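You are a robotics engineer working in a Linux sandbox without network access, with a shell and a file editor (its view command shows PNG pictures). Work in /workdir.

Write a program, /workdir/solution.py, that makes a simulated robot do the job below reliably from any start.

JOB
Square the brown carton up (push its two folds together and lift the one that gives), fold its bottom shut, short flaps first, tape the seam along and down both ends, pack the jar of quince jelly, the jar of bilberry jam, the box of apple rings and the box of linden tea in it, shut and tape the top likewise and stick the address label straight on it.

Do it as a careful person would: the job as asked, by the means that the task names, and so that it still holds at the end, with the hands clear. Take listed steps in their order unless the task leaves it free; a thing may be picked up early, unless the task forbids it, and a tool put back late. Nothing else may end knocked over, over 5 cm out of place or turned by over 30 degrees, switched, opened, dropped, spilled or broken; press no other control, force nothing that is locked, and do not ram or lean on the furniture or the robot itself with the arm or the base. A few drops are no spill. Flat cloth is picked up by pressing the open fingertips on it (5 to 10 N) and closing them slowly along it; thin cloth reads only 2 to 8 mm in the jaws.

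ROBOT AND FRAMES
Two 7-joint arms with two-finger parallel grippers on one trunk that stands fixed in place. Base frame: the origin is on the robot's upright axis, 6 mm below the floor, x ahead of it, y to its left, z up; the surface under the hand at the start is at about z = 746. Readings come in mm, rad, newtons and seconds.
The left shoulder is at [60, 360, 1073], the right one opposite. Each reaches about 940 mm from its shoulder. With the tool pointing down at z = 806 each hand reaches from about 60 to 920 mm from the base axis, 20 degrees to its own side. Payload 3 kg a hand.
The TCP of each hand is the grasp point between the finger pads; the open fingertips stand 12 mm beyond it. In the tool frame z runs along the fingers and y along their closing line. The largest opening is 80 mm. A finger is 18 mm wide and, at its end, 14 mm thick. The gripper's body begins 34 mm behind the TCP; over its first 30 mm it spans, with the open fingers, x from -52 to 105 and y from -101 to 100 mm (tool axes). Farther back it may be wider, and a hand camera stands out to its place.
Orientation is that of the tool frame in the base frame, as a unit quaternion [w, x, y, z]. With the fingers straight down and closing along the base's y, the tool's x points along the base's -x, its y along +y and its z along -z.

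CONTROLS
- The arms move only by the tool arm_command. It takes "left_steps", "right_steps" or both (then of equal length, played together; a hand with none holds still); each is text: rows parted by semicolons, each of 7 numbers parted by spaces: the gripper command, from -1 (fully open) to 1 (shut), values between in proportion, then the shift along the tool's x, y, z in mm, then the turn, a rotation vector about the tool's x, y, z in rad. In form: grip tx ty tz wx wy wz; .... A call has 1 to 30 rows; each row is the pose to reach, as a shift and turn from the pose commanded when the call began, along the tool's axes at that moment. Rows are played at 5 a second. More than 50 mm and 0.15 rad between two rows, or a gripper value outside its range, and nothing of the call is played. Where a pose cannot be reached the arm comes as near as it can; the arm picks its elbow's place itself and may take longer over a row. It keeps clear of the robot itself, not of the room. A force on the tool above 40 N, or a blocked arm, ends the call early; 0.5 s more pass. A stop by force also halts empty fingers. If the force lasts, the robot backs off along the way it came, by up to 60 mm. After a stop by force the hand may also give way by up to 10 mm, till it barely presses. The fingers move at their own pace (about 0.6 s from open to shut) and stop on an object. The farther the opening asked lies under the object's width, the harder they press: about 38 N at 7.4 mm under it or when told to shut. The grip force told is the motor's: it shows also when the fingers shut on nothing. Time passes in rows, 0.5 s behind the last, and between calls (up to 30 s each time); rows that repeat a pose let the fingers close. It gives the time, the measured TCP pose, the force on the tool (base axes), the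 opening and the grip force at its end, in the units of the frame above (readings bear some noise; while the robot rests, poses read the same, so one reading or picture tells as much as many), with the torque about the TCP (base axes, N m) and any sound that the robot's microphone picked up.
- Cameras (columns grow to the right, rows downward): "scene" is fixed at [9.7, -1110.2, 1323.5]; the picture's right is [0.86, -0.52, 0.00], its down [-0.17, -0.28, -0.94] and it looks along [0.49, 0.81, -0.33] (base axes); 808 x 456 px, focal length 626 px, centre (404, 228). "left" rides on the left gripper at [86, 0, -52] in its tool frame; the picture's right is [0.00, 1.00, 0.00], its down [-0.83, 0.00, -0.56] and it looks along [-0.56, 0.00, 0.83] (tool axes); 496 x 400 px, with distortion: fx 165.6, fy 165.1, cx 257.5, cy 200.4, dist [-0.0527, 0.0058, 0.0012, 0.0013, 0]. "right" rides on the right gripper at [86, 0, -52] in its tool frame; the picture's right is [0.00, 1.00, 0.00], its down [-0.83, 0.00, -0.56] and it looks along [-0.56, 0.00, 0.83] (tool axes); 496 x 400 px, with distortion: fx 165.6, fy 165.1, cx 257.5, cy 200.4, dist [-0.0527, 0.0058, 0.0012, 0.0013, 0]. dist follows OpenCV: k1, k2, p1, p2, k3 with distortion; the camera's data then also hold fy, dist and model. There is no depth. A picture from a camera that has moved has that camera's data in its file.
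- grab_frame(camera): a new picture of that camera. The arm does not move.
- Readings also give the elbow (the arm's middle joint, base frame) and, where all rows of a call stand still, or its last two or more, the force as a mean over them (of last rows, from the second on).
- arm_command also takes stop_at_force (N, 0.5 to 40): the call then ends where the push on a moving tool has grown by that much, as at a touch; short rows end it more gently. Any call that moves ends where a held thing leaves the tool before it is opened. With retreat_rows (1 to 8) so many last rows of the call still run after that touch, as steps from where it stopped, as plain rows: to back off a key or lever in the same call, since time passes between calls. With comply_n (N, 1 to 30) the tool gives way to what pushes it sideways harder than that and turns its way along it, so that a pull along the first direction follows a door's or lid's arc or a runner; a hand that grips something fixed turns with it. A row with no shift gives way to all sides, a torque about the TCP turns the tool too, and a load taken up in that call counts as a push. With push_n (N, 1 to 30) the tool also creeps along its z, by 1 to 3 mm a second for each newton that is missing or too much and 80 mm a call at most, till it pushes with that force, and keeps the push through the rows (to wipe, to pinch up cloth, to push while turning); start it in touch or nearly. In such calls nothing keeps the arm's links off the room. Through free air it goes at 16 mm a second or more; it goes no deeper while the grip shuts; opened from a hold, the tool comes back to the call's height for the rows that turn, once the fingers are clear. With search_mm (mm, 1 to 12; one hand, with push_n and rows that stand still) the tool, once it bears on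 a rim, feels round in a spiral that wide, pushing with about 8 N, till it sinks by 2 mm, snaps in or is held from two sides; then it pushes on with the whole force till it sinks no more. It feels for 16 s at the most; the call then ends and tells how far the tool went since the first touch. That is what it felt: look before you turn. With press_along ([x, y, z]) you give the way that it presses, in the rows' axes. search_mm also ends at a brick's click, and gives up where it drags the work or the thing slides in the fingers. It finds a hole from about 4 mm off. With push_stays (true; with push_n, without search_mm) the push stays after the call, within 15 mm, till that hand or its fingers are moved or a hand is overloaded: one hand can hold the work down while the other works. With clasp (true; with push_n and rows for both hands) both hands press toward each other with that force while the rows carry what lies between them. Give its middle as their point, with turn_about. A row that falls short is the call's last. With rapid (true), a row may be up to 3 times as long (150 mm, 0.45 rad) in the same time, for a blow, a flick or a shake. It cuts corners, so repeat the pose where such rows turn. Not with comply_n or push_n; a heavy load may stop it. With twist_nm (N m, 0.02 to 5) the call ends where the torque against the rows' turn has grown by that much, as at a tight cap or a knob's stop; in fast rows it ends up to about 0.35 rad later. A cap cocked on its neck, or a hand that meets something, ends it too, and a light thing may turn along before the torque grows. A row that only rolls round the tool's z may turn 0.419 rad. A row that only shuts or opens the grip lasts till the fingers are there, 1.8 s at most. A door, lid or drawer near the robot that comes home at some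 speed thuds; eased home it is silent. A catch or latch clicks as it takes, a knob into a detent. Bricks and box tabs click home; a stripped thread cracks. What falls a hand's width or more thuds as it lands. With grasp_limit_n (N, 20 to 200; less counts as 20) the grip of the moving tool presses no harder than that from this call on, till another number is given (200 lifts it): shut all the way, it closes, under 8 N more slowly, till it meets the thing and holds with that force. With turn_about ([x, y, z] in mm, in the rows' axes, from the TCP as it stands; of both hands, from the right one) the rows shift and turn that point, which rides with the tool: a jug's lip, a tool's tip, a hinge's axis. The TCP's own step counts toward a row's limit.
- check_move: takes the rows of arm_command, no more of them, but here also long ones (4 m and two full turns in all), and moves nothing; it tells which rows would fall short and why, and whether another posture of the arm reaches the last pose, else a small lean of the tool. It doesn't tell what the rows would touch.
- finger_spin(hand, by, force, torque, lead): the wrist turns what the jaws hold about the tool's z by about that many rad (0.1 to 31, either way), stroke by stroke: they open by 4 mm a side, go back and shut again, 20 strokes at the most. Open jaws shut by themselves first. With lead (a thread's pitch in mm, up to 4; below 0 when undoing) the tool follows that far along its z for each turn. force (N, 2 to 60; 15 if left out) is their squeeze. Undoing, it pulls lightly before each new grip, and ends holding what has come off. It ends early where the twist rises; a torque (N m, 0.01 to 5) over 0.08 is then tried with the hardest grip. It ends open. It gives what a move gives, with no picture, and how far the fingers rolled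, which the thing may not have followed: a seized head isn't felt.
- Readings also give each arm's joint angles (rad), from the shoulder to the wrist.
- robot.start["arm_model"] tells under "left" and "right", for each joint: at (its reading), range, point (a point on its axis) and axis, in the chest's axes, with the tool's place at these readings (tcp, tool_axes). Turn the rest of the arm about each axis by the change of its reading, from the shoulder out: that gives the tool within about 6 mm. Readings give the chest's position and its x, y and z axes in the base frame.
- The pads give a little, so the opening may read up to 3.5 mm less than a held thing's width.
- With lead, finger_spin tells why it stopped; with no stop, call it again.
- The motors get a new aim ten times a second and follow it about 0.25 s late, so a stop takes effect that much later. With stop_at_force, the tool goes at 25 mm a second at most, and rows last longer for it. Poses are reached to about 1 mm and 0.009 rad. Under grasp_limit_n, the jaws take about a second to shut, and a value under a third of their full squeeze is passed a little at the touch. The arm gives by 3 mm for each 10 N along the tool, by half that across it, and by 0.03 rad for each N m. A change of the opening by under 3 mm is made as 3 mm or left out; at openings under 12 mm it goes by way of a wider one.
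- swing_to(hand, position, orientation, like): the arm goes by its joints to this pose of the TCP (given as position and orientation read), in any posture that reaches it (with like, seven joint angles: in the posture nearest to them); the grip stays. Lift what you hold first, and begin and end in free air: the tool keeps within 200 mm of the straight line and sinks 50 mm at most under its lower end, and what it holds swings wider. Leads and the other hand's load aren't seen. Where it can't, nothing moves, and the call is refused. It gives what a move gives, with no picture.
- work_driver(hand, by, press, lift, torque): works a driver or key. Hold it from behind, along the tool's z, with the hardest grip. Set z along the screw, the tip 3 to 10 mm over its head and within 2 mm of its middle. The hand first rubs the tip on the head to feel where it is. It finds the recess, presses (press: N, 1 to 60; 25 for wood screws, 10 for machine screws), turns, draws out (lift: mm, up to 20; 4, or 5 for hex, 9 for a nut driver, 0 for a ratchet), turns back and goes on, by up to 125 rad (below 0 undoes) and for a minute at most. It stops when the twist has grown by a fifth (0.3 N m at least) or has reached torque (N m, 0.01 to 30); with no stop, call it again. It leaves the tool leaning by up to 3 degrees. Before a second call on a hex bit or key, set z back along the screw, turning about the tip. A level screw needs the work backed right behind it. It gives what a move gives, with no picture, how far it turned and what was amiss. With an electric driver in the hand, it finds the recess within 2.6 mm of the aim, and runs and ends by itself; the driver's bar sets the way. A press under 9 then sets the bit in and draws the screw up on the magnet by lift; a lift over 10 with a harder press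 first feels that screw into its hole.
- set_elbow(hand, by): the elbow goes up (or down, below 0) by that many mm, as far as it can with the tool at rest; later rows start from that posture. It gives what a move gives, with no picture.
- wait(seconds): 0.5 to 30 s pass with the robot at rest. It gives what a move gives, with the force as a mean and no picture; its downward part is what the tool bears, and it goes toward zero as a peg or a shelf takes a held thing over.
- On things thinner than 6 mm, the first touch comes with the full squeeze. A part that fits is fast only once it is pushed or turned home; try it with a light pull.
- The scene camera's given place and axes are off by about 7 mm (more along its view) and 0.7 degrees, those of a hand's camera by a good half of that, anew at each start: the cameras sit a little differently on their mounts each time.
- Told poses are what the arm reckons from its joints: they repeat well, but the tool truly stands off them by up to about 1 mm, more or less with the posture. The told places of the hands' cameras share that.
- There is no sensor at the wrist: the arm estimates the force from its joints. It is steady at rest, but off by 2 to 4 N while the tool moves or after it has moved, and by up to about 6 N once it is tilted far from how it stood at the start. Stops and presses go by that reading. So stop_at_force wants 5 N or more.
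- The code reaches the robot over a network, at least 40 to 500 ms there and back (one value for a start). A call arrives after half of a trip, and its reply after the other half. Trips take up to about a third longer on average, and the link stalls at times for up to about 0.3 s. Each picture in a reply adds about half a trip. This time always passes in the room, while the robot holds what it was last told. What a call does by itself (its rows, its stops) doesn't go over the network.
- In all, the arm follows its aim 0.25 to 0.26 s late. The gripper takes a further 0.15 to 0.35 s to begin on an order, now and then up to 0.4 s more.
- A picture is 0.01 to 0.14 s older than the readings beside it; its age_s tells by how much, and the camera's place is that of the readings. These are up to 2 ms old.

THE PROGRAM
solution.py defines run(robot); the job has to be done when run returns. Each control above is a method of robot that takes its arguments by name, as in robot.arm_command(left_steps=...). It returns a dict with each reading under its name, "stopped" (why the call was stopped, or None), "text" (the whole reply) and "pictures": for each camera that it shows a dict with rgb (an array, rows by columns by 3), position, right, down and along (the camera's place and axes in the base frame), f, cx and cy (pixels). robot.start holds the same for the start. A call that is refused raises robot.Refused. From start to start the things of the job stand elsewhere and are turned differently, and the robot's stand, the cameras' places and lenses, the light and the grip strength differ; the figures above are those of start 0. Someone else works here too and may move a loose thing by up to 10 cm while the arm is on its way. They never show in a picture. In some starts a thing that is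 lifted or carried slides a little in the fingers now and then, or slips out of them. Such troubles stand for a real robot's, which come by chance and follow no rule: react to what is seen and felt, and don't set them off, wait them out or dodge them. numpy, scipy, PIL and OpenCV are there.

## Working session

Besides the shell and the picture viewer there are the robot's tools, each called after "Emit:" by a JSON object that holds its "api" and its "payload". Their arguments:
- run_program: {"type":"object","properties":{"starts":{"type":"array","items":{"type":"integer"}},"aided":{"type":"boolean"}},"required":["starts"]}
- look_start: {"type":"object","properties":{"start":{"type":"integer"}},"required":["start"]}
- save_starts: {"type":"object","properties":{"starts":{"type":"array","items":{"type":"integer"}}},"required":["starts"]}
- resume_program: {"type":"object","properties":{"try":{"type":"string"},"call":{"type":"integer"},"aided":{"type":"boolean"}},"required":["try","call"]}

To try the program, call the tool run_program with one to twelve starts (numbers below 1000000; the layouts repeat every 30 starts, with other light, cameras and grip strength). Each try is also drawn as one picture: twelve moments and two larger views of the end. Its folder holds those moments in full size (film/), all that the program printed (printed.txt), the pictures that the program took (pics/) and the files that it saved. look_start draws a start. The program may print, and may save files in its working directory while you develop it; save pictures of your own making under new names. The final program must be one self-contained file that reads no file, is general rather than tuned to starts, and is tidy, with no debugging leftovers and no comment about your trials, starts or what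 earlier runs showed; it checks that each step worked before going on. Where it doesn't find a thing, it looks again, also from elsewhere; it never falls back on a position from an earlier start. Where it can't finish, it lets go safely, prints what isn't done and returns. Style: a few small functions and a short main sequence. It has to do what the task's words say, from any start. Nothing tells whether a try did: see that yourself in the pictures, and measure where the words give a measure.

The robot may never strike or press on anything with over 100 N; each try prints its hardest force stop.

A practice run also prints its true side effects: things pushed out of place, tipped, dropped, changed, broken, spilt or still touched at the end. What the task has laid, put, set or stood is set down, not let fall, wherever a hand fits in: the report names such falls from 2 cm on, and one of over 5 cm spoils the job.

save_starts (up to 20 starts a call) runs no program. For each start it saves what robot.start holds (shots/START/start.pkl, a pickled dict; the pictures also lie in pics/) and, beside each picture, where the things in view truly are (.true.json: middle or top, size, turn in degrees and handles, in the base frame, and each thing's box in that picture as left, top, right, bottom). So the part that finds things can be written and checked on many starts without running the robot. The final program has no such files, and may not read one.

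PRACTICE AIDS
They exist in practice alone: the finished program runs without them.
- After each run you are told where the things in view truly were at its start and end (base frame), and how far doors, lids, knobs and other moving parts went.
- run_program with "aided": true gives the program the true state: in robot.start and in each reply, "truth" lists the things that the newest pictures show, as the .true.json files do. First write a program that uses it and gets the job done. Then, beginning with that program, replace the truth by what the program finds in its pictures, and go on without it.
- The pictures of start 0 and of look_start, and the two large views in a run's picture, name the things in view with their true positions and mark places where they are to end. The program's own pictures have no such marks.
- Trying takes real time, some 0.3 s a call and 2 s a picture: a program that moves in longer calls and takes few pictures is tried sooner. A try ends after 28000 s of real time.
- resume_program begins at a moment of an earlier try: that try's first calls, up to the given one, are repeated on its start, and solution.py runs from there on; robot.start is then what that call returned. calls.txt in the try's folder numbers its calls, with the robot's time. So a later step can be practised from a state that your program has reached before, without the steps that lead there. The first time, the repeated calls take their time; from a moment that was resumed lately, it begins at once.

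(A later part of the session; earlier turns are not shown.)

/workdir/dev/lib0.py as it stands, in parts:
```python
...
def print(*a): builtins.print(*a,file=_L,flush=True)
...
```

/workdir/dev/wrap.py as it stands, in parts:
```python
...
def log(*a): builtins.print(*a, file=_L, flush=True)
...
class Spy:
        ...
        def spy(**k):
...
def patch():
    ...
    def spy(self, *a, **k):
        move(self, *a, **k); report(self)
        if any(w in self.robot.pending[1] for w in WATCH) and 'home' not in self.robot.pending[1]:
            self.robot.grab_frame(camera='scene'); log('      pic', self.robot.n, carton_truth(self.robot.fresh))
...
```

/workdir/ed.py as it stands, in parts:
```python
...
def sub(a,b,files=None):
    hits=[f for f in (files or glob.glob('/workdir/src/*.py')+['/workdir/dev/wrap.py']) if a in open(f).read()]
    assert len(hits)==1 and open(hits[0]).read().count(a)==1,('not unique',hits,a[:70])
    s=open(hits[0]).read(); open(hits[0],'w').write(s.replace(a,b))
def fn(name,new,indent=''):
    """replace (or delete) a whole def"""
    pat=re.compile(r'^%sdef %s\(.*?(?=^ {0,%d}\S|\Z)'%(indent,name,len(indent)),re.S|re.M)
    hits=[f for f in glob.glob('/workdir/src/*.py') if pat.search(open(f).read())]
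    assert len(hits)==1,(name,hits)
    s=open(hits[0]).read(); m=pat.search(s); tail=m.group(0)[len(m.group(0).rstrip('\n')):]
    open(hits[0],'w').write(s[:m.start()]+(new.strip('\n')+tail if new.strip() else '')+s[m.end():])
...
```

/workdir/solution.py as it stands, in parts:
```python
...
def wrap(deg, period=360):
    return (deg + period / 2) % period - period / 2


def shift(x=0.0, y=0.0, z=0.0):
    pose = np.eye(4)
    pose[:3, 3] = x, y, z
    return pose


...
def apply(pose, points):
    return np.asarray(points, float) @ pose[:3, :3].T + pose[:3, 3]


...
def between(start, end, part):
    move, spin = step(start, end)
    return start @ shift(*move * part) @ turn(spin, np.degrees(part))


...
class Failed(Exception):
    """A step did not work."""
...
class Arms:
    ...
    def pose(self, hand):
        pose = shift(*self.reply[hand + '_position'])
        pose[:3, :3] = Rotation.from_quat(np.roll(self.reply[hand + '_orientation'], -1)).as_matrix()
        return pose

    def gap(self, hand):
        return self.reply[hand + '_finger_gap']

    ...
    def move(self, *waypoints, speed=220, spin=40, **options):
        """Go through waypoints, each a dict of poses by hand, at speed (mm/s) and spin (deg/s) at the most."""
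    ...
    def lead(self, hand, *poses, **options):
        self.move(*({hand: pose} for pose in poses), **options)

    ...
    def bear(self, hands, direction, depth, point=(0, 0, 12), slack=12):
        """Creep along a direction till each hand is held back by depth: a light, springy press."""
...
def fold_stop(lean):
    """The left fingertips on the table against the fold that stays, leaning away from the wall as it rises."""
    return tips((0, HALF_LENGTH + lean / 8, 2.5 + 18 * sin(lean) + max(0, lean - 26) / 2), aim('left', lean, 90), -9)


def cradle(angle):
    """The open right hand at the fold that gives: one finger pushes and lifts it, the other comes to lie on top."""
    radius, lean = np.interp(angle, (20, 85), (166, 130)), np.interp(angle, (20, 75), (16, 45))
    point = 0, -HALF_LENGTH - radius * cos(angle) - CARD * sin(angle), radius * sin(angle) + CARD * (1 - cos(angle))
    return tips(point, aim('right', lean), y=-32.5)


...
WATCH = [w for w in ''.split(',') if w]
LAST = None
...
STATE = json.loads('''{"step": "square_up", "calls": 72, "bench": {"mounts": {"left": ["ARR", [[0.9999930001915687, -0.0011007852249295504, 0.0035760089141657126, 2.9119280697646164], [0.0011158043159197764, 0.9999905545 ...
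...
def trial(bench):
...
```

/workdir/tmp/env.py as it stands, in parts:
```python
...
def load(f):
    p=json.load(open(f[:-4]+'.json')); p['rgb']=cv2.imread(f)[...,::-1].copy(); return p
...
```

```bash
cd /workdir && cat src/g_plan.py src/h_carton.py src/z_main.py; cat dev/wrap.py; cat b.sh x.sh lg.sh ed.py
```

```text
# ------------------------------------------------------------------ where to work


def filled(corners, spacing):
    """Points that fill the box round some corners."""
    return grid(*(np.linspace(low, high, int((high - low) / spacing) + 2)
                  for low, high in zip(corners.min(0), corners.max(0))))


def hand_cloud(poses, gap=80, spacing=35):
    points = np.vstack([filled(part, spacing) for part in hand_parts(gap)])
    return np.vstack([apply(pose, points) for pose in poses])


def thinned(*clouds):
    points = np.vstack(clouds)
    return points[np.unique((points / 30).round(), axis=0, return_index=True)[1]]


def spaces():
    """The space that each part of the work takes up, as points in the carton's frame."""
    squaring = [fold_stop(0), fold_stop(38), shift(y=-14) @ cradle(2), flap_tuck(80),
                *both(clasp, 105, -45, 25).values()]
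    folding = [pose for poses in (both(clasp, 104, -180, 25), both(clasp, 86, 0, 25),
                                  both(long_pinch, 70, frame=shift(z=WALL))) for pose in poses.values()]
    taping = [shift(z=109) @ gun_at(*place) for place in ((150, -50, 100), (-127, -55, 12), (-160, -55, 60))]
    gun = apply(inv(GUN_GRIP), np.vstack([part.corners for part in SHAPES['tape gun']]))
    standing = np.vstack([disc(0, 0, radius, 10, 100) for radius in (50, 100, 152)])
    return {'squaring': thinned(apply(inv(FLAT_TO_TUBE), filled(FLAT[0].corners, 30)), hand_cloud(squaring)),
            'folding': thinned(standing, hand_cloud(folding)),
            'taping': thinned(standing, *(apply(pose, gun) for pose in taping), hand_cloud(taping))}


def choose_spot(bench, space, xs, ys, yaws, ideal):
    """The pose near the ideal one that keeps a space clear of what stays put, with the carton well on the table."""
    def cost(place):
        spot = level(*place[:2], bench.top, place[2])
        room = bench.room(apply(spot, space), FIXED).min()
        tight = max(0, 25 - room) + 3 * max(0, 8 - room) + 2 * max(0, 115 - bench.inset(spot[:3, 3]))
        return tight + norm((place - ideal) * (1, 1, 6)) / 12
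    x, y, yaw = min(grid(xs, ys, yaws), key=cost)
    return level(x, y, bench.top, yaw)


def slide_path(bench, start, goal):
    """Poses that take the flat carton to a goal, by the way that keeps it farthest from what stays put."""
    sheet = filled(FLAT[0].corners, 30)[::2]
    spin = wrap(yaw_of(goal) - yaw_of(start))

    def path(x, y, part):
        via = shift(x, y) @ start @ turn(Z, part * spin)
        return [between(a, b, t) for a, b in ((start, via), (via, goal)) for t in np.linspace(1 / 6, 1, 6)]

    def cost(poses):
        room = bench.room(np.array([apply(pose, sheet) for pose in poses]), FIXED).min(1)
        middles = np.array([start, *poses])[:, :3, 3]
        return (np.sum(np.maximum(0, 20 - room) ** 2) + np.sum(np.maximum(0, 100 - bench.inset(middles)) ** 2)
                + norm(np.diff(middles, axis=0), axis=1).sum())
    return min((path(*via) for via in grid(range(-120, 81, 40), range(-120, 121, 40), (0, .5))), key=cost)


def plan(bench):
    """Choose where to square, fold and tape the carton. Gives the points that have to be clear for that."""
    space = spaces()
    ranges = {'squaring': (range(440, 631, 15), range(-50, 141, 15), range(-24, 25, 6), (530, 50, 0)),
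              'folding': (range(440, 601, 10), range(-90, 61, 10), (0,), (510, 0, 0)),
              'taping': (range(440, 551, 10), range(40, 101, 10), (2,), (510, 70, 2))}
    bench.spots = {work: choose_spot(bench, space[work], *ranges[work]) for work in space}
    start = bench.at['carton']
    path = [start] + slide_path(bench, start, bench.spots['squaring'] @ inv(FLAT_TO_TUBE))
    return np.vstack([apply(bench.spots[work], space[work]) for work in space]
                     + [thinned(*(apply(pose, filled(FLAT[0].corners, 30)) for pose in path))])


# ------------------------------------------------------------------ carrying the goods


def size_of(bench, name):
    return np.ptp(np.vstack([part.corners for part in bench.shapes[name]]), axis=0)


def grip_cost(bench, name, hand, pose):
    """Zero for a grip that is easy to reach and leaves room to every other thing."""
    points = hand_cloud([pose, above(pose, 60)], size_of(bench, name)[1] + 16, 20)
    room = bench.room(points, set(bench.at) - {name}).min()
    return strain(hand, pose) + max(0, 15 - room) + 5 * max(0, 4 - room)


def choose_grip(bench, name, hand):
    """The best grip from above: on a jar's lid or across a box."""
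    yaws = range(0, 360, 180 if name in BOXES else 15)
    grips = [bench.at[name] @ level(0, 0, size_of(bench, name)[2] - 5, yaw) @ DOWN for yaw in yaws]
    return min(grips, key=lambda grip: grip_cost(bench, name, hand, grip) + abs(twist_of(hand, grip) - 20) / 90)


def take(bench, name, hand, choose, width, limit):
    """Grip a thing at the pose that choose() gives. Gives the thing's pose in the hand."""
    arms = bench.arms
    for _ in range(3):
        arms.opening[hand] = 80
        bench.approach(name, lambda: {hand: above(choose(), 75)})
        grip = choose()
        arms.opening[hand] = min(80, width + 20)
        if apart(above(grip, 75), arms.aimed[hand]) > 40:
            bench.travel({hand: above(grip, 75)}, 200)
        arms.lead(hand, above(grip, 40), grip, speed=90)
        arms.grip([hand], 0, limit)
        if abs(arms.gap(hand) - width) < 5:
            return inv(grip) @ bench.at[name]
        arms.grip([hand], min(80, width + 30))
        bench.locate(name)
    raise Failed(f'the {name} could not be gripped')


def carry(bench, name, deliver):
    """Pick up one of the goods and let deliver(hand, held) put it down; fetch it again if it slips."""
    hand = bench.hand_for[name]
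    for _ in range(4):
        width = size_of(bench, name)[1] if name in BOXES else 44
        held = take(bench, name, hand, lambda: choose_grip(bench, name, hand), width, 20)
        try:
            return deliver(hand, held)
        except Slipped:
            fallen = bench.arms.pose(hand) @ held
            bench.at[name] = level(*fallen[:2, 3], bench.top, yaw_of(fallen))
            bench.arms.opening[hand] = 80
            bench.locate(name)
    raise Failed(f'the {name} keeps slipping')


def parking_grip(bench, name, hand, held, busy):
    """The hand's pose that sets a held thing down near by, on the table and out of the way."""
    start = bench.at[name]
    places = grid(range(280, 960, 20), SIDE[hand] * np.arange(0, 700, 20), (bench.top,))
    others = bench.room(places + Z * 10, set(bench.at) - {name, 'carton'})
    cost = (4 * np.maximum(0, 80 - KDTree(busy).query(places + Z * 45)[0]) + np.maximum(0, 85 - others)
            + 4 * np.maximum(0, 40 - bench.inset(places)) + norm(places - start[:3, 3], axis=1) / 30)
    options = [(cost[i] + abs(spin) / 40, level(*places[i], yaw_of(start) + spin) @ inv(held))
               for i in np.argsort(cost)[:60] for spin in range(-90, 91, 30)]
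    return min(options, key=lambda option: option[0] + 2 * grip_cost(bench, name, hand, option[1]))[1]


def park(bench, name, busy):
    def deliver(hand, held):
        goal = parking_grip(bench, name, hand, held, busy)
        bench.travel({hand: above(goal, 15)}, 330)
        bench.arms.lead(hand, goal, speed=25)
        bench.arms.grip([hand], bench.arms.gap(hand) + 20)
        bench.arms.lead(hand, above(goal, 75))
        bench.at[name] = goal @ held
        if not bench.in_place(name, bench.look([hand])):
            bench.locate(name)
    carry(bench, name, deliver)


def make_room(bench):
    """Set aside the goods that stand where the work is to be done."""
    busy = plan(bench)
    for name in sorted(GOODS, key=lambda name: -size_of(bench, name)[2]):
        if bench.room(busy, [name]).min() < 18:
            bench.home()
            park(bench, name, busy)


# ------------------------------------------------------------------ erecting and shutting the carton


def slide_flat(bench):
    """Slide the flat carton to its spot under the fingertips of both hands."""
    arms, goal = bench.arms, bench.spots['squaring'] @ inv(FLAT_TO_TUBE)
    for _ in range(5):
        start = bench.locate('carton')
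        if apart(start, goal, 200) < 16:
            return
        path = [pose @ inv(start) for pose in slide_path(bench, start, goal) if abs(yaw_of(inv(start) @ pose)) < 110]
        frame = level(*start[:3, 3], -yaw_of(path[-1]) / 2)
        press = both(lambda hand: tips((0, SIDE[hand] * 110, 11), aim(hand, 12, 90), 9), frame=frame)
        arms.opening = dict.fromkeys(SIDE, 0)
        bench.travel(moved(shift(z=150), press))
        if bench.in_place('carton', bench.look()):
            arms.move(moved(shift(z=12), press))
            arms.move(press, speed=20)
            press = arms.bear(SIDE, -Z, 3)
            arms.move(*(moved(change, press) for change in path), speed=90, spin=30)
        arms.move(moved(shift(z=30), arms.aimed))
        arms.opening = dict.fromkeys(SIDE, 80)
    raise Failed('the flat carton does not slide to its place')


def square_up(bench):
    """Push the folds together, lift the right one till the walls are square, and tuck a flap in to keep them so."""
    arms = bench.arms
    slide_flat(bench)
    arms.opening = {'left': 50, 'right': 65}
    beside = {'left': shift(y=10) @ fold_stop(0), 'right': shift(y=-14) @ cradle(2)}
    tube = bench.approach('carton', lambda: moved(above(bench.at['carton'], 130) @ FLAT_TO_TUBE, beside)) @ FLAT_TO_TUBE
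    arms.move(moved(above(tube, 15), beside))
    arms.move(moved(tube, beside), {'left': tube @ fold_stop(0), 'right': tube @ cradle(2)}, speed=25)
    pressed = arms.bear(['right'], tube[:3, 1], 2.5)['right'] @ inv(cradle(2))
    arms.move(*({'left': tube @ fold_stop(np.interp(angle, (0, 50, 92), (0, 13, 38))),
                 'right': between(pressed, tube, angle / 92) @ cradle(angle)} for angle in range(4, 93, 4)), speed=45)
    arms.lead('right', above(arms.aimed['right'], -6), speed=20)
    arms.bear(['right'], -Z, 4.5)
    arms.lead('left', tube @ shift(y=15, z=3) @ fold_stop(38), speed=30)
    arms.opening['left'] = 0
    arms.lead('left', tube @ shift(y=30, z=130) @ fold_stop(38), tube @ tips((-50, 190, 220), aim('left', 70)),
              tube @ shift(y=25, z=30) @ flap_tuck(-10))
    tuck = [tube @ flap_tuck(angle) for angle in range(-10, 81, 15)]
    arms.lead('left', *tuck, *tuck[::-1], tube @ shift(y=40) @ flap_tuck(-10), speed=50)
    arms.lead('right', tube @ shift(y=-60, z=30) @ cradle(92), speed=50)
    arms.opening = dict.fromkeys(SIDE, 80)
    bench.shapes['carton'], bench.at['carton'] = TUBE, tube


def roll_over(bench, start, end, shape):
    """Clasp the carton by its end walls, roll it from one (height, roll) to another, and set it on the folding spot."""
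    arms, spot = bench.arms, bench.spots['folding']
    arms.opening = dict.fromkeys(SIDE, 80)
    bench.locate('carton')
    carton = bench.approach('carton', lambda: both(lookout, frame=bench.at['carton']))
    bench.travel(both(clasp, *start, 25, frame=carton), 300)
    arms.move(both(clasp, *start, frame=carton), speed=25)
    arms.move(*(both(clasp, 180, start[1] + t * (end[1] - start[1]), frame=between(carton, spot, t))
                for t in np.linspace(0, 1, 13)), both(clasp, end[0] + 12, end[1], frame=spot), speed=100)
    arms.move(both(clasp, *end, frame=spot), both(clasp, *end, 25, frame=spot), speed=25)
    arms.move(both(clasp, 200, end[1], 40, frame=spot), both(clasp, 330, end[1], 80, frame=spot))
    bench.shapes['carton'], bench.at['carton'] = shape, spot
    bench.locate('carton')


def lookout(hand):
    return shift(0, SIDE[hand] * 200, 340) @ aim(hand, 0, 45)


def stand_up(bench):
    roll_over(bench, (105, -45), (137, 45), ON_FLAPS)


def turn_over(bench):
    roll_over(bench, (105, -180), (85, 0), TALL)


def crease(arms, rim, end):
    """Fold a short flap down by its edge, so that it stays half shut."""
    arms.lead('left', rim @ edge_press(end, 0, -50), rim @ edge_press(end, 0, -8))
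    arms.lead('left', rim @ edge_press(end, 0, 3), speed=20)
    arms.lead('left', *(rim @ edge_press(end, a, 3 - min(a, 40) / 30) for a in range(10, 91, 10)),
              rim @ edge_press(end, 90, 8), speed=40)
    arms.lead('left', *(rim @ edge_press(end, a, 0) for a in (90, 75, 60, 45, 35)), rim @ edge_press(end, 35, -50),
              speed=80)


def fold_shut(bench, height, ends):
    """Fold the short flaps, then the long ones, and slide the carton under both hands to the taping spot."""
    arms = bench.arms
    for end in ends:
        rim = above(bench.approach('carton', lambda: both(lookout, frame=bench.at['carton'])), height)
        arms.opening['left'] = 0
        bench.home(['right'])
        crease(arms, rim, end)
        arms.opening['left'] = 80
        bench.locate('carton')
    rim = above(bench.at['carton'], height)
    bench.travel({'left': rim @ short_press('left', 30), 'right': rim @ shift(y=-50, z=25) @ short_press('right', 30)})
    arms.lead('right', above(rim @ short_press('right', 30), 25))
    arms.move(*(both(short_press, angle, frame=rim) for angle in (30, 45, 60, 75, 92)), speed=40)
    arms.lead('right', rim @ long_pinch('right', 0), speed=80)
    arms.grip(['right'], 0)
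    arms.lead('right', *(rim @ long_pinch('right', angle) for angle in (10, 22, 34, 45)), spin=20)
    arms.lead('left', *(rim @ tips(point, aim('left', pitch=22), -9) for point in ((12, 0, 30), (20, 0, 120))), speed=80)
    arms.lead('right', *(rim @ long_pinch('right', angle) for angle in (55, 64, 72)), spin=20)
    arms.opening['left'] = 50
    arms.lead('left', shift(y=100, z=30) @ arms.aimed['left'], above(rim @ long_pinch('left', 0, 120), 60),
              rim @ long_pinch('left', 0, 60), rim @ long_pinch('left', 0))
    arms.grip(['left'], 0)
    arms.lead('left', *(rim @ long_pinch('left', angle) for angle in range(8, 69, 12)), spin=20)
    arms.move(both(long_pinch, 55, frame=rim), both(long_pinch, 36, frame=rim), spin=30)
    arms.grip(SIDE, 30)
    arms.move(both(long_pinch, 36, 60, frame=rim))
    arms.opening = dict.fromkeys(SIDE, 0)
    bench.travel(both(long_press, 15, 15, frame=rim), height + 140)
    arms.move(*(both(long_press, angle, frame=rim) for angle in (15, 30, 45, 55)), speed=50)
    arms.move(*(both(long_press, angle, frame=rim) for angle in (70, 80, 90)), speed=25)
    goal = bench.spots['taping'] @ turn(Z, 90)
    rim = steer(bench, goal) @ rim
    arms.move(*(both(long_press, angle, frame=rim) for angle in (90, 70, 50, 30)), both(long_press, 30, 70, frame=rim),
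              speed=80)
    unwind(bench)


def steer(bench, goal):
    """Press on the shut carton with both hands and slide it to a pose. Gives the motion."""
    start, press = bench.at['carton'], bench.arms.bear(SIDE, -Z, 3.5)
    bench.arms.move(*(moved(between(start, goal, t) @ inv(start), press) for t in np.linspace(.1, 1, 10)),
                    speed=100, spin=30)
    bench.at['carton'] = goal
    return goal @ inv(start)


def unwind(bench):
    """Part the hands where they stand one behind the other over the carton."""
    carton = bench.at['carton']
    bench.arms.move(*(moved(carton @ turn(Z, angle) @ inv(carton), bench.arms.aimed) for angle in (-20, -40, -60)))
    bench.arms.opening = dict.fromkeys(SIDE, 80)
    bench.home()


def fold_bottom(bench):
    fold_shut(bench, FLAP + WALL, [-1])
    bench.shapes['carton'] = TALL


def fold_top(bench):
    fold_shut(bench, CARD + WALL, [-1, 1])
    bench.shapes['carton'] = SHUT


# ------------------------------------------------------------------ the job

STEPS = [survey, make_room, square_up, stand_up, fold_bottom]

# ---- development wrapper
import base64, builtins, json, pickle, sys, time, traceback, zlib
np.set_printoptions(precision=1, suppress=True, linewidth=250)
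_L = open('log.txt', 'w')
def log(*a): builtins.print(*a, file=_L, flush=True)
NAMES = {'apple rings': ('box of apple rings', 90), 'linden tea': ('box of linden tea', 90), 'quince jelly': ('jar of quince jelly', 0), 'bilberry jam': ('jar of bilberry jam', 0), 'feeder': ('address label', 90), 'tape gun': ('blue tape gun', 0), 'leaflet': ('leaflet', 90)}
PIV = {'left bottom': (0, 120, 46.5), 'right bottom': (0, -120, 46.5), 'left top': (0, 120, -46.5), 'right top': (0, -120, -46.5),
       'front bottom': (85, 0, 50.5), 'back bottom': (-85, 0, 50.5), 'front top': (85, 0, -50.5), 'back top': (-85, 0, -50.5)}
def f1(v, n=0): return '(' + ','.join('%.*f' % (n, x) for x in v) + ')'
def fp(T): return f1([*T[:2, 3], yaw_of(T)], 1)
def carton_truth(t):
    got = {n: t['brown carton ' + n + ' flap'] for n in PIV if 'brown carton ' + n + ' flap' in t}
    s = ' '.join('%s%s=%.0f' % (n[0], n.split()[1][0], g['now']) for n, g in got.items() if abs(g['now']) > 2)
    w = [t[n]['now'] if 'back' not in n else 180 - t[n]['now'] for n in t if n.endswith(' wall') and 'now' in t[n]]
    if w: s += ' w=%.0f' % w[0]
    if w and w[0] < 70:
        c = t.get('brown carton inside')
        if c and 'top' in c: s += ' flat' + fp(level(*c['top'], c['yaw'] + 90) @ shift(44.5, -85))
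    elif len(got) >= 4:
        a = np.array([PIV[n] for n in got], float); p = np.array([g['pivot'] for g in got.values()], float)
        R = Rotation.align_vectors(p - p.mean(0), a - a.mean(0))[0].as_matrix()
        s += ' c' + f1(p.mean(0) - R @ a.mean(0), 1) + ' yaw%.1f' % np.degrees(np.arctan2(-R[0, 1], R[1, 1])) + ' up%.0f' % np.degrees(np.arccos(R[2, 2].clip(-1, 1)))
    return s
def where():
    fs = [f for f in traceback.extract_stack()[:-2] if f.name not in ('call', 'move', 'lead', 'run', '<module>', '<listcomp>', 'spy', 'look') and f.filename == where.__code__.co_filename]
    return '>'.join(dict.fromkeys(f.name for f in fs[-3:])) + ':%d' % ([f.lineno for f in fs if f.name not in ('travel', 'home', 'bear', 'grip', 'swing', 'approach', 'locate')] or [0])[-1]
class Spy:
    def __init__(s, robot, n):
        s.r, s.n, s.start, s.Refused, s.truth, s.fresh = robot, n, robot.start, robot.Refused, {}, {}
    def __getattr__(s, name):
        def spy(**k):
            s.n += 1
            r = getattr(s.r, name)(**k)
            if name == 'grab_frame':
                t = {t['name']: t for t in r.get('truth') or []}; s.truth.update(t); s.fresh.update(t)
                return r
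            if 'left_position' not in r: return r
            s.fresh = {}; s.pending = (s.n, where(), [h for h in SIDE if h + '_steps' in k], r)
            return r
        return spy
def report(arms):
    n, w, hands, r = arms.robot.pending
    extra = [l for l in r['text'].split('\n') if l and not l.startswith(('left_', 'right_', 'chest', 'time_s', 'truth', 'stops so far', 'left joints allow', 'right joints allow', 'hardest press'))]
    if 'home' in w and not extra or 'look_around' in w and not extra: return
    log('[%d] %.0fs %s' % (n, r['time_s'], w), *('%s%s e%s F%s g%.0f' % (h[0].upper(), f1(r[h + '_position']), f1((arms.pose(h) - arms.aimed[h])[:3, 3]), f1(r[h + '_force']), r[h + '_finger_gap']) for h in hands), ('## ' + ' | '.join(extra)[:330]) if extra else '')
def patch():
    move, call, in_place, locate = Arms.move, Arms.call, Bench.in_place, Bench.locate
    def spy(self, *a, **k):
        move(self, *a, **k); report(self)
        if any(w in self.robot.pending[1] for w in WATCH) and 'home' not in self.robot.pending[1]:
            self.robot.grab_frame(camera='scene'); log('      pic', self.robot.n, carton_truth(self.robot.fresh))
    Arms.move = spy
    def spy(self, *a, **k):
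        try: call(self, *a, **k)
        except Failed: report(self); log('   q', [self.reply[h + '_joint angles'] for h in SIDE]); raise
        if 'leant' in self.reply['text']: report(self)
    Arms.call = spy
    def seen(b, name):
        t = b.arms.robot.fresh
        if name == 'carton': return carton_truth(t)
        t = t.get(NAMES[name][0]) if name in NAMES else None
        return t and f1([*t['centre'], t['yaw'] + NAMES[name][1], t['tilt']])
    global fit
    fit0 = fit; Q = []
    def fit(*a, **k):
        r = fit0(*a, **k); Q.append(r[1]); return r
    def spy(self, name, *a, **k):
        Q.clear(); r = in_place(self, name, *a, **k); log('   [%d] in_place' % self.arms.robot.n, name, r, f1(Q[-6:], 2), fp(self.at[name]), 'true', seen(self, name)); return r
    Bench.in_place = spy
    def spy(self, name, *a, **k):
        Q.clear()
        try: return locate(self, name, *a, **k)
        finally: log('   [%d] locate' % self.arms.robot.n, name, f1(Q[-6:], 2), fp(self.at[name]), 'true', seen(self, name))
    Bench.locate = spy
def freeze(v):
    if isinstance(v, Part): return ('PART', v.colours, v.corners.tolist())
    if isinstance(v, np.ndarray): return ('ARR', v.tolist())
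    if isinstance(v, dict): return {k: freeze(x) for k, x in v.items()}
    if isinstance(v, list):
        for n, g in [*globals().items(), *(('SHAPES[%r]' % k, x) for k, x in SHAPES.items())]:
            if g is v: return ('NAME', n)
        return [freeze(x) for x in v]
    return v.item() if isinstance(v, np.generic) else v
def thaw(v):
    if isinstance(v, dict): return {k: thaw(x) for k, x in v.items()}
    if isinstance(v, list) and v:
        if v[0] == 'PART': return Part(tuple(v[1]), np.array(v[2]))
        if v[0] == 'ARR': return np.array(v[1])
        if v[0] == 'NAME': return eval(v[1])
        return [thaw(x) for x in v]
    return v
def run(robot):
    patch(); spy = Spy(robot, STATE['calls'] if STATE else 0); bench = Bench(spy)
    steps = [s if callable(s) else s[0] for s in STEPS]; names = [s.__name__ for s in steps]
    if STATE:
        vars(bench).update(thaw(STATE['bench'])); vars(bench.arms).update(thaw(STATE['arms']))
    try:
        for act in steps[names.index(STATE['step']) if STATE else 0: names.index(LAST) + 1 if LAST else None] + [None]:
            name = act.__name__ if act else (names + ['end'])[names.index(LAST or names[-1]) + 1]
            json.dump(dict(step=name, calls=spy.n, bench=freeze({k: v for k, v in vars(bench).items() if k != 'arms'}), arms=freeze(dict(aimed=bench.arms.aimed, opening=bench.arms.opening))), open('state_%s.json' % name, 'w'))
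            log('=====', name, 'call', spy.n, 't', bench.arms.reply['time_s'])
            if act: attempt(bench, act) if 'attempt' in globals() else act(bench)
            if name == 'survey':
                json.dump(spy.truth, open('truth.json', 'w'))
                log('top %.1f' % bench.top, [t['foot_top_z'][0] for n, t in spy.truth.items() if 'quince' in n], *(n + fp(p) for n, p in bench.at.items()))
            if name == 'make_room' and act: log(*(n + fp(p) + ' room %.0f' % bench.room(apply(p, spaces()[n]), FIXED).min() for n, p in bench.spots.items()))
    except Failed as e:
        log('FAILED', name, str(e)[:200]); print('FAILED', name)
    except Exception:
        log('CRASH', traceback.format_exc()[-900:]); print('CRASH', name)
    for c in ('scene', 'left', 'right'): spy.grab_frame(camera=c)
    log('END', carton_truth(spy.fresh))
#!/bin/bash
# [WATCH=a,b] ./b.sh [LAST|-] [RUNPREFIX STEP]
cd /workdir
{ cat src/*.py; echo "WATCH = [w for w in '$WATCH'.split(',') if w]"; L=${1:--}; [ "$L" = - ] && echo "LAST = None" || echo "LAST = '$L'"
cat dev/wrap.py
if [ -n "$2" ]; then F=$(ls runs/$2*/state_$3.json | head -1); echo "STATE = json.loads('''$(cat $F)''')"; [ -n "$4" ] && echo "STATE['step'] = '$4'"; python3 -c "import json;print('resume','$F',json.load(open('$F'))['calls'])" >&2; else echo "STATE = None"; fi; } > solution.py
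python3 -m py_compile solution.py
#!/bin/bash
# ./x.sh dev/xN.py RUNPREFIX STEP [CALL]: run function trial(bench) from a saved state (CALL: resume elsewhere, arms as measured)
cd /workdir; ./b.sh - $2 $3 trial; { cat $1; echo "STEPS = [trial]"; [ -n "$4" ] && echo "STATE['arms'] = {}; STATE['calls'] = $4"; } >> solution.py; python3 -m py_compile solution.py
#!/bin/bash
# ./lg.sh RUNPREFIX FROMSTEP [grep -v pattern]
for D in /workdir/runs/$1*; do echo "#### $(basename $D)"; sed -n "/^===== $2/,\$p" $D/log.txt | grep -vE "${3:-NOTHING}" | sed -z 's/ *\n      pic/ | p/g' | sed -E 's/^(\[[0-9]+\]) [0-9]+s ([a-z_]+>)*/\1 /; s/-0([,)])/0\1/g; s/ e\(-?[01],-?[01],-?[01]\) F\(-?[0-4],-?[0-4],-?[0-4]\)//g' | tr -s ' ' | cut -c1-${W:-250}; done
import glob,re
def sub(a,b,files=None):
    hits=[f for f in (files or glob.glob('/workdir/src/*.py')+['/workdir/dev/wrap.py']) if a in open(f).read()]
    assert len(hits)==1 and open(hits[0]).read().count(a)==1,('not unique',hits,a[:70])
    s=open(hits[0]).read(); open(hits[0],'w').write(s.replace(a,b))
def fn(name,new,indent=''):
    """replace (or delete) a whole def"""
    pat=re.compile(r'^%sdef %s\(.*?(?=^ {0,%d}\S|\Z)'%(indent,name,len(indent)),re.S|re.M)
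    hits=[f for f in glob.glob('/workdir/src/*.py') if pat.search(open(f).read())]
    assert len(hits)==1,(name,hits)
    s=open(hits[0]).read(); m=pat.search(s); tail=m.group(0)[len(m.group(0).rstrip('\n')):]
    open(hits[0],'w').write(s[:m.start()]+(new.strip('\n')+tail if new.strip() else '')+s[m.end():])
def meth(name,new): fn(name,new,'    ')
```

```bash
cd /workdir && ls runs | tail -12; cat dev/x1.py; ./lg.sh 039 trial; cat show.py
```

```text
033_start5
034_start0
034_start1
034_start2
034_start3
035_start5
036_start5
037_start1
037_start2
038_start1
038_start2
039_start1
def trial(bench):
    arms = bench.arms; arms.opening = {'left': 50, 'right': 65}
    global report
    report = lambda a: None
    def w():
        arms.robot.grab_frame(camera='right'); t = arms.robot.fresh
        return [t[n]['now'] if 'back' not in n else round(180 - t[n]['now'], 1) for n in t if n.endswith(' wall') and 'now' in t[n]][:1]
    tube = level(474.5, -104, 740, 0) @ FLAT_TO_TUBE
    for zl, zr in ((3.5, 6), (3.5, 10.5)):
        L = lambda d: tube @ tips((0, 120 - d, zl), aim('left', 8, 90), -9)
        R = lambda d, z: tube @ tips((0, -290 + d, zr + z), aim('right', 18), y=-32.5)
        arms.move({'left': L(-8), 'right': R(-8, 0)}, {'left': L(3), 'right': R(3, 0)}, speed=25)
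        for d, z in ((3, 0), (3, 6), (3, 15), (5, 20), (7, 22), (9, 24), (11, 26), (13, 28)):
            arms.move({'left': L(d), 'right': R(d, z)}, speed=15); a = w()
            log(zl, zr, d, z, a, arms.reply['left_force'], arms.reply['right_force'], arms.gap('right'))
            if a and a[0] > 10: return
        arms.move({'left': L(3), 'right': R(3, 0)}, {'left': L(-8), 'right': R(-8, 0)}, speed=25); log(w())
#### 039_start1
===== trial call 102 t 197.3
3.5 6 3 0 [2.0] [0.0, 6.2, 2.8] [1.6, -4.1, 0.7] 65.8
3.5 6 3 6 [2.0] [0.0, 6.1, 2.8] [1.1, -3.5, 0.6] 65.8
3.5 6 3 15 [2.0] [-0.9, 6.7, 2.5] [1.1, -4.4, 0.3] 65.8
3.5 6 5 20 [2.0] [-0.7, 9.9, 2.7] [0.9, -7.0, 0.9] 66.1
3.5 6 7 22 [2.0] [-0.9, 13.5, 3.2] [1.1, -11.4, 0.2] 66.5
3.5 6 9 24 [2.0] [-1.0, 19.0, 4.4] [1.7, -15.7, 1.0] 67.0
3.5 6 11 26 [11.4] [-1.5, 23.0, 5.0] [1.5, -17.8, 2.0] 67.1
===== end call 117 t 212.8
END w=12 flat(472.5,-106.0,0.0)
#!/usr/bin/env python3
"""show.py [run-index-from-end] cols scale pattern...   montage of pictures of a run"""
import sys,glob,cv2,numpy as np,os
runs=sorted(glob.glob('/workdir/runs/*'),key=lambda r:int(os.path.basename(r).split('_')[0]))
a=sys.argv[1]
D=runs[int(a)] if a.startswith('-') else [r for r in runs if int(os.path.basename(r).split('_')[0])==int(a)][0]
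cols=int(sys.argv[2]); H=int(sys.argv[3])
allf=sorted(glob.glob(D+'/pics/*.png'),key=lambda f:int(os.path.basename(f).split('_')[0]))
fs=[]
for p in sys.argv[4:]:
    if ':' in p and p.split(':')[0] in('scene','left','right','all'):
        c,*sl=p.split(':'); l=[f for f in allf if (c=='all' or c in os.path.basename(f)) and '/000_' not in f]
        fs+= [l[int(i)] for i in sl[0].split(',') if -len(l)<=int(i)<len(l)] if len(sl)==1 else l[slice(*[int(x) if x else None for x in sl])]
    else: fs+=sorted(glob.glob(D+'/pics/'+p+'*.png')) or sorted(glob.glob(D+'/'+p+'*.[pj][np]g'))
ims=[]
crop=os.environ.get('CROP')
for f in fs:
    im=cv2.imread(f)
    if crop and ('scene' in f or os.environ.get('ALL')):
        x0,y0,x1,y1=map(int,crop.split(','));im=im[y0:y1,x0:x1]
    s=H/im.shape[0]
    im=cv2.resize(im,(round(im.shape[1]*s),H),interpolation=cv2.INTER_AREA if s<1 else cv2.INTER_CUBIC)
    im=(255*(im/255.)**float(os.environ.get('G',0.75))).astype('u1')
    cv2.putText(im,os.path.basename(f)[:-4],(5,15),0,0.5,(0,0,255),1); ims.append(im)
rows=[np.hstack(ims[i:i+cols]) for i in range(0,len(ims),cols)]
W=max(r.shape[1] for r in rows)
cv2.imwrite('/workdir/tmp/m.png',np.vstack([np.pad(r,((0,0),(0,W-r.shape[1]),(0,0))) for r in rows]))
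```

View /workdir/start0/pics/000_scene.png

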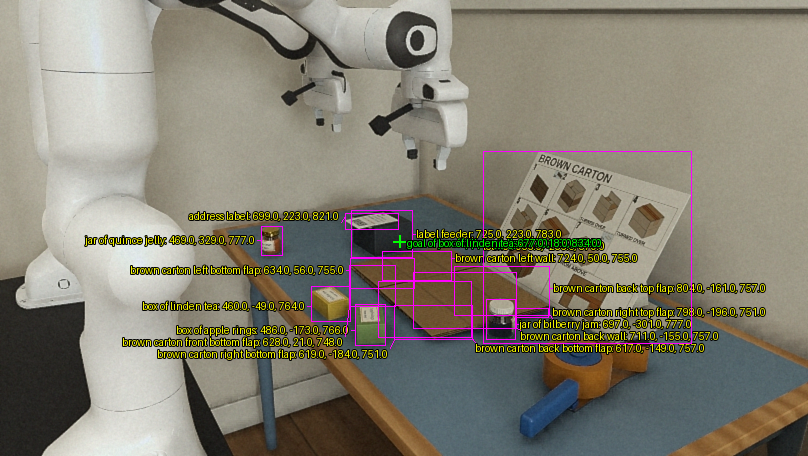

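```bash
cd /workdir && cat > b.sh <<'EOF'
#!/bin/bash
# [WATCH=a,b] ./b.sh [LAST|-] [RUNPREFIXES(comma) STEP [AS]]
cd /workdir
{ cat src/*.py; echo "WATCH = [w for w in '$WATCH'.split(',') if w]"; L=${1:--}; [ "$L" = - ] && echo "LAST = None" || echo "LAST = '$L'"
cat dev/wrap.py
python3 - "$2" "$3" "$4" <<'PY'
import sys, glob, json
S = []
for p in filter(None, sys.argv[1].split(',')):
    for f in sorted(glob.glob('runs/%s*/state_%s.json' % (p, sys.argv[2]))):
        s = json.load(open(f)); s['step'] = sys.argv[3] or s['step']; S.append(s); print('resume', f.split('/')[1], s['calls'], file=sys.stderr)
print("STATES = json.loads('''%s''')" % json.dumps(S))
PY
} > solution.py
python3 -m py_compile solution.py
EOF
cat > x.sh <<'EOF'
#!/bin/bash
# ./x.sh dev/xN.py RUNPREFIX STEP [CALL]: run function trial(bench) from a saved state (CALL: resume elsewhere, arms as measured)
cd /workdir; ./b.sh - $2 $3 trial; { cat $1; echo "STEPS = [trial]"; [ -n "$4" ] && echo "STATES[0]['arms'] = {}; STATES[0]['calls'] = $4"; } >> solution.py; python3 -m py_compile solution.py
EOF
python3 - <<'EOF'
from ed import *
sub("    patch(); spy = Spy(", "    STATE = min(STATES, key=lambda s: abs(s.get('t', 0) - robot.start['time_s']) + norm(np.array(s.get('p', (0, 0, 0))) - robot.start['left_position'])) if STATES and robot.start['time_s'] > 0 else None\n    patch(); spy = Spy(")
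sub("dict(step=name, calls=spy.n,", "dict(step=name, calls=spy.n, t=bench.arms.reply['time_s'], p=list(bench.arms.reply['left_position']),")
sub("""    pressed = arms.bear(['right'], tube[:3, 1], 2.5)['right'] @ inv(cradle(2))
    arms.move(*({'left': tube @ fold_stop(np.interp(angle, (0, 50, 92), (0, 13, 38))),
                 'right': between(pressed, tube, angle / 92) @ cradle(angle)} for angle in range(4, 93, 4)), speed=45)
""", """    pressed = part_walls(arms, tube)
    arms.move(*({'left': tube @ fold_stop(np.interp(angle, (0, 50, 92), (0, 13, 38))),
                 'right': between(pressed, tube, angle / 92) @ cradle(angle)} for angle in range(20, 93, 4)), speed=45)
""")
sub("def square_up(bench):", '''def part_walls(arms, tube):
    """Lift the right fold a little and push it ever harder till the walls part. Gives the frame of a light push."""
    def push(depth):
        arms.bear(['right'], tube[:3, 1], depth, slack=20)
        span = (apply(arms.pose('left'), (0, 0, 12)) - apply(arms.pose('right'), (0, -arms.gap('right') / 2, 12))) @ tube[:3, 1]
        log('span', depth, span)
        return span
    flat = push(2.5)
    arms.lead('right', tube @ shift(y=3, z=40) @ inv(tube) @ arms.aimed['right'], speed=30)
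    for depth in (2.5, 4, 5.5, 7, 8.5):
        if push(depth) < flat - 5.5:
            push(2.5)
            return arms.aimed['right'] @ inv(cradle(16))
    raise Failed('the walls do not part')


def square_up(bench):''')
EOF
WATCH=part_walls,square_up ./b.sh square_up 038_start1 square_up
```

```text
resume 038_start1 72
```

Emit:
{"api": "resume_program", "payload": {"try": "038_start1", "call": 72, "aided": true}}

```text
start 1: the program ran to its end; ended at 220 s after 53 calls; force stops 0; side effects: parcel is still touched; parcel right is still touched; parcel left is still touched; picture: runs/040_start1/film.png
truly, at the start (base frame, mm): jar of quince jelly middle [420.0, 257.0, 771.0], turned 8.0 degrees; brown carton inside top [475.0, -2.0, 829.0], turned -94.0 degrees; jar of bilberry jam middle [479.0, -364.0, 771.0], turned -35.0 degrees; box of apple rings middle [337.0, -310.0, 760.0], turned -105.0 degrees; box of linden tea middle [548.0, 176.0, 758.0], turned -24.0 degrees; address label middle [606.0, 296.0, 816.0], turned -85.0 degrees; brown carton right wall middle [504.0, -210.0, 745.0], turned to 2.0 degrees (shut 90.0, open 0.0); brown carton back wall middle [507.0, -175.0, 752.0], turned to 178.0 degrees (shut 90.0, open 0.0); brown carton right bottom flap middle [414.0, -204.0, 745.0], turned to -0.0 degrees (shut 90.0, open 0.0); brown carton back bottom flap middle [413.0, -168.0, 752.0], turned to 0.0 degrees (shut 90.0, open 0.0); brown carton right top flap middle [594.0, -217.0, 745.0], turned to -0.0 degrees (shut 90.0, open 0.0); brown carton back top flap middle [600.0, -182.0, 752.0], turned to 0.0 degrees (shut 90.0, open 0.0); label feeder middle [632.0, 298.0, 778.0], turned -85.0 degrees; brown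 carton front bottom flap middle [426.0, 1.0, 742.0], turned to 0.0 degrees (shut 90.0, open 0.0); leaflet middle [794.0, -281.0, 873.0], turned -99.0 degrees; brown carton left bottom flap middle [432.0, 36.0, 749.0], turned to 0.0 degrees (shut 90.0, open 0.0)
truly, at the end (base frame, mm): brown carton middle [475.0, -12.0, 754.0], turned -90.0 degrees; jar of quince jelly middle [498.0, 460.0, 772.0], turned 8.0 degrees; brown carton inside top [431.0, -3.0, 841.0], turned -90.0 degrees; jar of bilberry jam middle [720.0, -621.0, 772.0], turned -35.0 degrees; box of apple rings middle [343.0, -641.0, 760.0], turned -105.0 degrees; box of linden tea middle [758.0, 160.0, 758.0], turned -83.0 degrees; brown carton right wall middle [474.0, -216.0, 778.0], turned to 2.1 degrees (shut 90.0, open 0.0); brown carton left wall middle [475.0, 23.0, 758.0], turned to 2.1 degrees (shut 90.0, open 0.0); brown carton back wall middle [474.0, -180.0, 782.0], turned to 177.9 degrees (shut 90.0, open 0.0); brown carton right top flap middle [564.0, -216.0, 778.0], turned to -0.0 degrees (shut 90.0, open 0.0); brown carton right bottom flap middle [384.0, -215.0, 778.0], turned to -0.0 degrees (shut 90.0, open 0.0); brown carton left bottom flap middle [385.0, 24.0, 758.0], turned to 0.0 degrees (shut 90.0, open 0.0); brown carton left top flap middle [565.0, 23.0, 758.0], turned to 0.0 degrees (shut 90.0, open 0.0); brown carton back top flap middle [568.0, -181.0, 782.0], turned to 0.0 degrees (shut 90.0, open 0.0); brown carton back bottom flap middle [380.0, -180.0, 782.0], turned to 0.0 degrees (shut 90.0, open 0.0); brown carton front bottom flap middle [381.0, -12.0, 754.0], turned to 0.0 degrees (shut 90.0, open 0.0)
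truly, parts that move: brown carton right wall turns from 90 (shut) to 0 (open) degrees: 2 at the start, 2 to 2.1 on the way, 2.1 at the end; brown carton back wall turns from 90 (shut) to 0 (open) degrees: 178 at the start, 177.9 to 178 on the way, 177.9 at the end; brown carton right bottom flap turns from 90 (shut) to 0 (open) degrees: -0 at the start, -0 to -0 on the way, -0 at the end; brown carton back bottom flap turns from 90 (shut) to 0 (open) degrees: 0 at the start, 0 to 0 on the way, 0 at the end; brown carton right top flap turns from 90 (shut) to 0 (open) degrees: -0 at the start, -0 to -0 on the way, -0 at the end; brown carton back top flap turns from 90 (shut) to 0 (open) degrees: 0 at the start, 0 to 0 on the way, 0 at the end; brown carton front bottom flap turns from 90 (shut) to 0 (open) degrees: 0 at the start, 0 to 0 on the way, 0 at the end; brown carton left bottom flap turns from 90 (shut) to 0 (open) degrees: 0 at the start, 0 to 0 on the way, 0 at the end
FAILED square_up
```

```bash
cd /workdir && ./lg.sh 040 square_up
```

```text
#### 040_start1
===== square_up call 72 t 151.9
 [77] locate carton (0.79,0.80) (511.9,-90.1,-3.8) true w=2 flat(513.5,-89.9,-4.0)
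[78] travel:846 L(516,14,915) g0 R(508,-194,915) g0 
 [80] in_place carton True (0.76) (512.1,-91.1,-4.2) true w=2 flat(513.5,-89.9,-4.0)
[81] slide_flat:848 L(515,14,776) g0 R(508,-194,776) g0 | p 82 w=2 flat(513.5,-89.9,-4.0)
[83] slide_flat:849 L(515,13,766) g0 R(508,-194,767) e(0,0,2) F(-1,1,6) g0 | p 84 w=2 flat(513.5,-90.9,-4.0)
[85] bear:850 L(515,14,765) e(0,0,2) F(-3,0,6) g0 R(509,-194,767) e(0,0,3) F(-2,0,9) g0 | p 86 w=2 flat(513.5,-89.9,-4.0)
[87] bear:850 L(515,14,765) e(0,0,3) F(-4,1,8) g0 R(509,-194,768) e(0,0,3) F(-1,1,9) g0 | p 88 w=2 flat(513.5,-89.9,-4.0)
[89] slide_flat:851 L(468,-1,765) e(2,0,3) F(0,2,7) g0 R(475,-208,768) e(2,0,3) F(3,1,6) g0 | p 90 w=2 flat(475.5,-104.0,0.0)
[91] slide_flat:852 L(466,-1,792) g0 R(473,-209,794) g0 | p 92 w=2 flat(474.5,-104.0,0.0)
 [97] locate carton (0.78,0.78) (474.5,-104.5,-0.4) true w=2 flat(474.5,-104.0,0.0)
[98] travel:879 L(475,120,885) g50 R(473,-292,897) g65 
 [100] in_place carton True (0.69) (474.7,-104.8,-0.1) true w=2 flat(474.5,-104.0,0.0)
[101] square_up:880 L(476,119,770) g50 R(474,-292,781) g65 | p 102 w=2 flat(474.5,-104.0,0.0)
[103] square_up:881 L(475,110,755) e(0,1,0) F(-1,5,4) g50 R(474,-280,766) e(0,-2,0) F(1,-2,0) g65 | p 104 w=2 flat(474.5,-103.0,0.0)
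span 2.5 418.1665886580992
[105] part_walls:865 R(475,-277,807) e(0,-2,0) F(0,-3,0) g66 | p 106 w=2 flat(475.5,-94.0,0.0)
span 2.5 415.50216667746076
[107] bear:860 R(475,-276,807) e(0,-3,0) F(0,-6,0) g66 | p 108 w=2 flat(475.5,-93.0,0.0)
[109] bear:860 R(475,-276,807) e(1,-4,0) F(0,-6,0) g66 | p 110 w=2 flat(475.5,-93.0,0.0)
span 4 415.6581594818977
[111] bear:860 R(474,-274,807) e(0,-4,0) F(0,-9,1) g66 | p 112 w=2 flat(475.5,-92.0,0.0)
[113] bear:860 R(474,-274,808) e(0,-5,1) F(0,-10,0) g66 | p 114 w=2 flat(475.5,-91.0,0.0)
span 5.5 415.2700474854949
[115] bear:860 R(475,-273,808) e(0,-6,1) F(0,-13,1) g67 | p 116 w=2 flat(475.5,-91.0,0.0)
span 7 415.5027958937871
[117] bear:860 R(475,-272,807) e(1,-7,0) F(1,-15,1) g67 | p 118 w=2 flat(475.5,-90.0,0.0)
[119] bear:860 R(475,-271,807) e(0,-7,0) F(1,-17,1) g67 | p 120 w=2 flat(475.5,-89.0,0.0)
[121] bear:860 R(475,-271,807) e(0,-8,0) F(0,-17,1) g67 | p 122 w=2 flat(475.5,-89.0,0.0)
span 8.5 415.5413173459556
FAILED square_up the walls do not part
END w=2 flat(475.5,-88.0,0.0)
```

```bash
cd /workdir && python3 - <<'EOF'
from ed import *
fn('part_walls', '''
def part_walls(arms, inward):
    """Lift the right fold a little and push it ever harder, till the walls part and the folds come closer."""
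    def span():
        return (apply(arms.pose('left'), (0, 0, 12)) - apply(arms.pose('right'), (0, -arms.gap('right') / 2, 12))) @ inward
    pressed = arms.bear(['right'], inward, 2.5)['right']
    flat = span()
    for push in range(3, 34, 3):
        arms.lead('right', shift(*push * inward + 40 * Z) @ pressed, speed=30)
        log('span', push, flat - span())
        if span() < flat - 5:
            return arms.bear(['right'], inward, 2.5, slack=40)['right']
    raise Failed('the walls do not part')
''')
sub("pressed = part_walls(arms, tube)", "pressed = part_walls(arms, tube[:3, 1]) @ inv(cradle(16))")
EOF
WATCH=part_walls,square_up ./b.sh square_up 038_start1 square_up
```

```text
resume 038_start1 72
```

Emit:
{"api": "resume_program", "payload": {"try": "038_start1", "call": 72, "aided": true}}

```text
start 1: the program ran to its end; ended at 258 s after 75 calls; force stops 0; side effects: parcel back is still touched; picture: runs/041_start1/film.png
truly, at the start (base frame, mm): jar of quince jelly middle [420.0, 257.0, 771.0], turned 8.0 degrees; brown carton inside top [475.0, -2.0, 829.0], turned -94.0 degrees; jar of bilberry jam middle [479.0, -364.0, 771.0], turned -35.0 degrees; box of apple rings middle [337.0, -310.0, 760.0], turned -105.0 degrees; box of linden tea middle [548.0, 176.0, 758.0], turned -24.0 degrees; address label middle [606.0, 296.0, 816.0], turned -85.0 degrees; brown carton right wall middle [504.0, -210.0, 745.0], turned to 2.0 degrees (shut 90.0, open 0.0); brown carton back wall middle [507.0, -175.0, 752.0], turned to 178.0 degrees (shut 90.0, open 0.0); brown carton right bottom flap middle [414.0, -204.0, 745.0], turned to -0.0 degrees (shut 90.0, open 0.0); brown carton back bottom flap middle [413.0,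 -168.0, 752.0], turned to 0.0 degrees (shut 90.0, open 0.0); brown carton right top flap middle [594.0, -217.0, 745.0], turned to -0.0 degrees (shut 90.0, open 0.0); brown carton back top flap middle [600.0, -182.0, 752.0], turned to 0.0 degrees (shut 90.0, open 0.0); label feeder middle [632.0, 298.0, 778.0], turned -85.0 degrees; brown carton front bottom flap middle [426.0, 1.0, 742.0], turned to 0.0 degrees (shut 90.0, open 0.0); leaflet middle [794.0, -281.0, 873.0], turned -99.0 degrees; brown carton left bottom flap middle [432.0, 36.0, 749.0], turned to 0.0 degrees (shut 90.0, open 0.0)
truly, at the end (base frame, mm): brown carton middle [477.0, -7.0, 742.0], turned -90.0 degrees; jar of quince jelly middle [498.0, 460.0, 772.0], turned 8.0 degrees; jar of bilberry jam middle [720.0, -621.0, 772.0], turned -35.0 degrees; box of apple rings middle [343.0, -641.0, 760.0], turned -105.0 degrees; box of linden tea middle [758.0, 160.0, 758.0], turned -83.0 degrees; brown carton left bottom flap middle [397.0, 81.0, 828.0], turned to 39.7 degrees (shut 90.0, open 0.0); brown carton right wall middle [477.0, -135.0, 829.0], turned to 85.9 degrees (shut 90.0, open 0.0); brown carton left wall middle [477.0, 109.0, 829.0], turned to 85.9 degrees (shut 90.0, open 0.0); brown carton back wall middle [477.0, -19.0, 916.0], turned to 94.1 degrees (shut 90.0, open 0.0); brown carton right bottom flap middle [387.0, -135.0, 829.0], turned to -0.2 degrees (shut 90.0, open 0.0); brown carton right top flap middle [567.0, -135.0, 828.0], turned to -0.2 degrees (shut 90.0, open 0.0); brown carton back bottom flap middle [384.0, -19.0, 916.0], turned to 0.0 degrees (shut 90.0, open 0.0); brown carton back top flap middle [571.0, -19.0, 915.0], turned to 0.1 degrees (shut 90.0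, open 0.0); brown carton front bottom flap middle [383.0, -7.0, 742.0], turned to -0.5 degrees (shut 90.0, open 0.0); brown carton left top flap middle [567.0, 108.0, 829.0], turned to -0.0 degrees (shut 90.0, open 0.0); brown carton front top flap middle [571.0, -7.0, 742.0], turned to 0.2 degrees (shut 90.0, open 0.0)
truly, parts that move: brown carton right wall turns from 90 (shut) to 0 (open) degrees: 2 at the start, 2 to 91.4 on the way, 85.9 at the end; brown carton back wall turns from 90 (shut) to 0 (open) degrees: 178 at the start, 88.6 to 178 on the way, 94.1 at the end; brown carton right bottom flap turns from 90 (shut) to 0 (open) degrees: -0 at the start, -0.2 to -0 on the way, -0.2 at the end; brown carton back bottom flap turns from 90 (shut) to 0 (open) degrees: 0 at the start, 0 to 0 on the way, 0 at the end; brown carton right top flap turns from 90 (shut) to 0 (open) degrees: -0 at the start, -0.2 to -0 on the way, -0.2 at the end; brown carton back top flap turns from 90 (shut) to 0 (open) degrees: 0 at the start, 0 to 0.1 on the way, 0.1 at the end; brown carton front bottom flap turns from 90 (shut) to 0 (open) degrees: 0 at the start, -0.5 to 0 on the way, -0.5 at the end; brown carton left bottom flap turns from 90 (shut) to 0 (open) degrees: 0 at the start, 0 to 39.7 on the way, 39.7 at the end
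FAILED square_up
```

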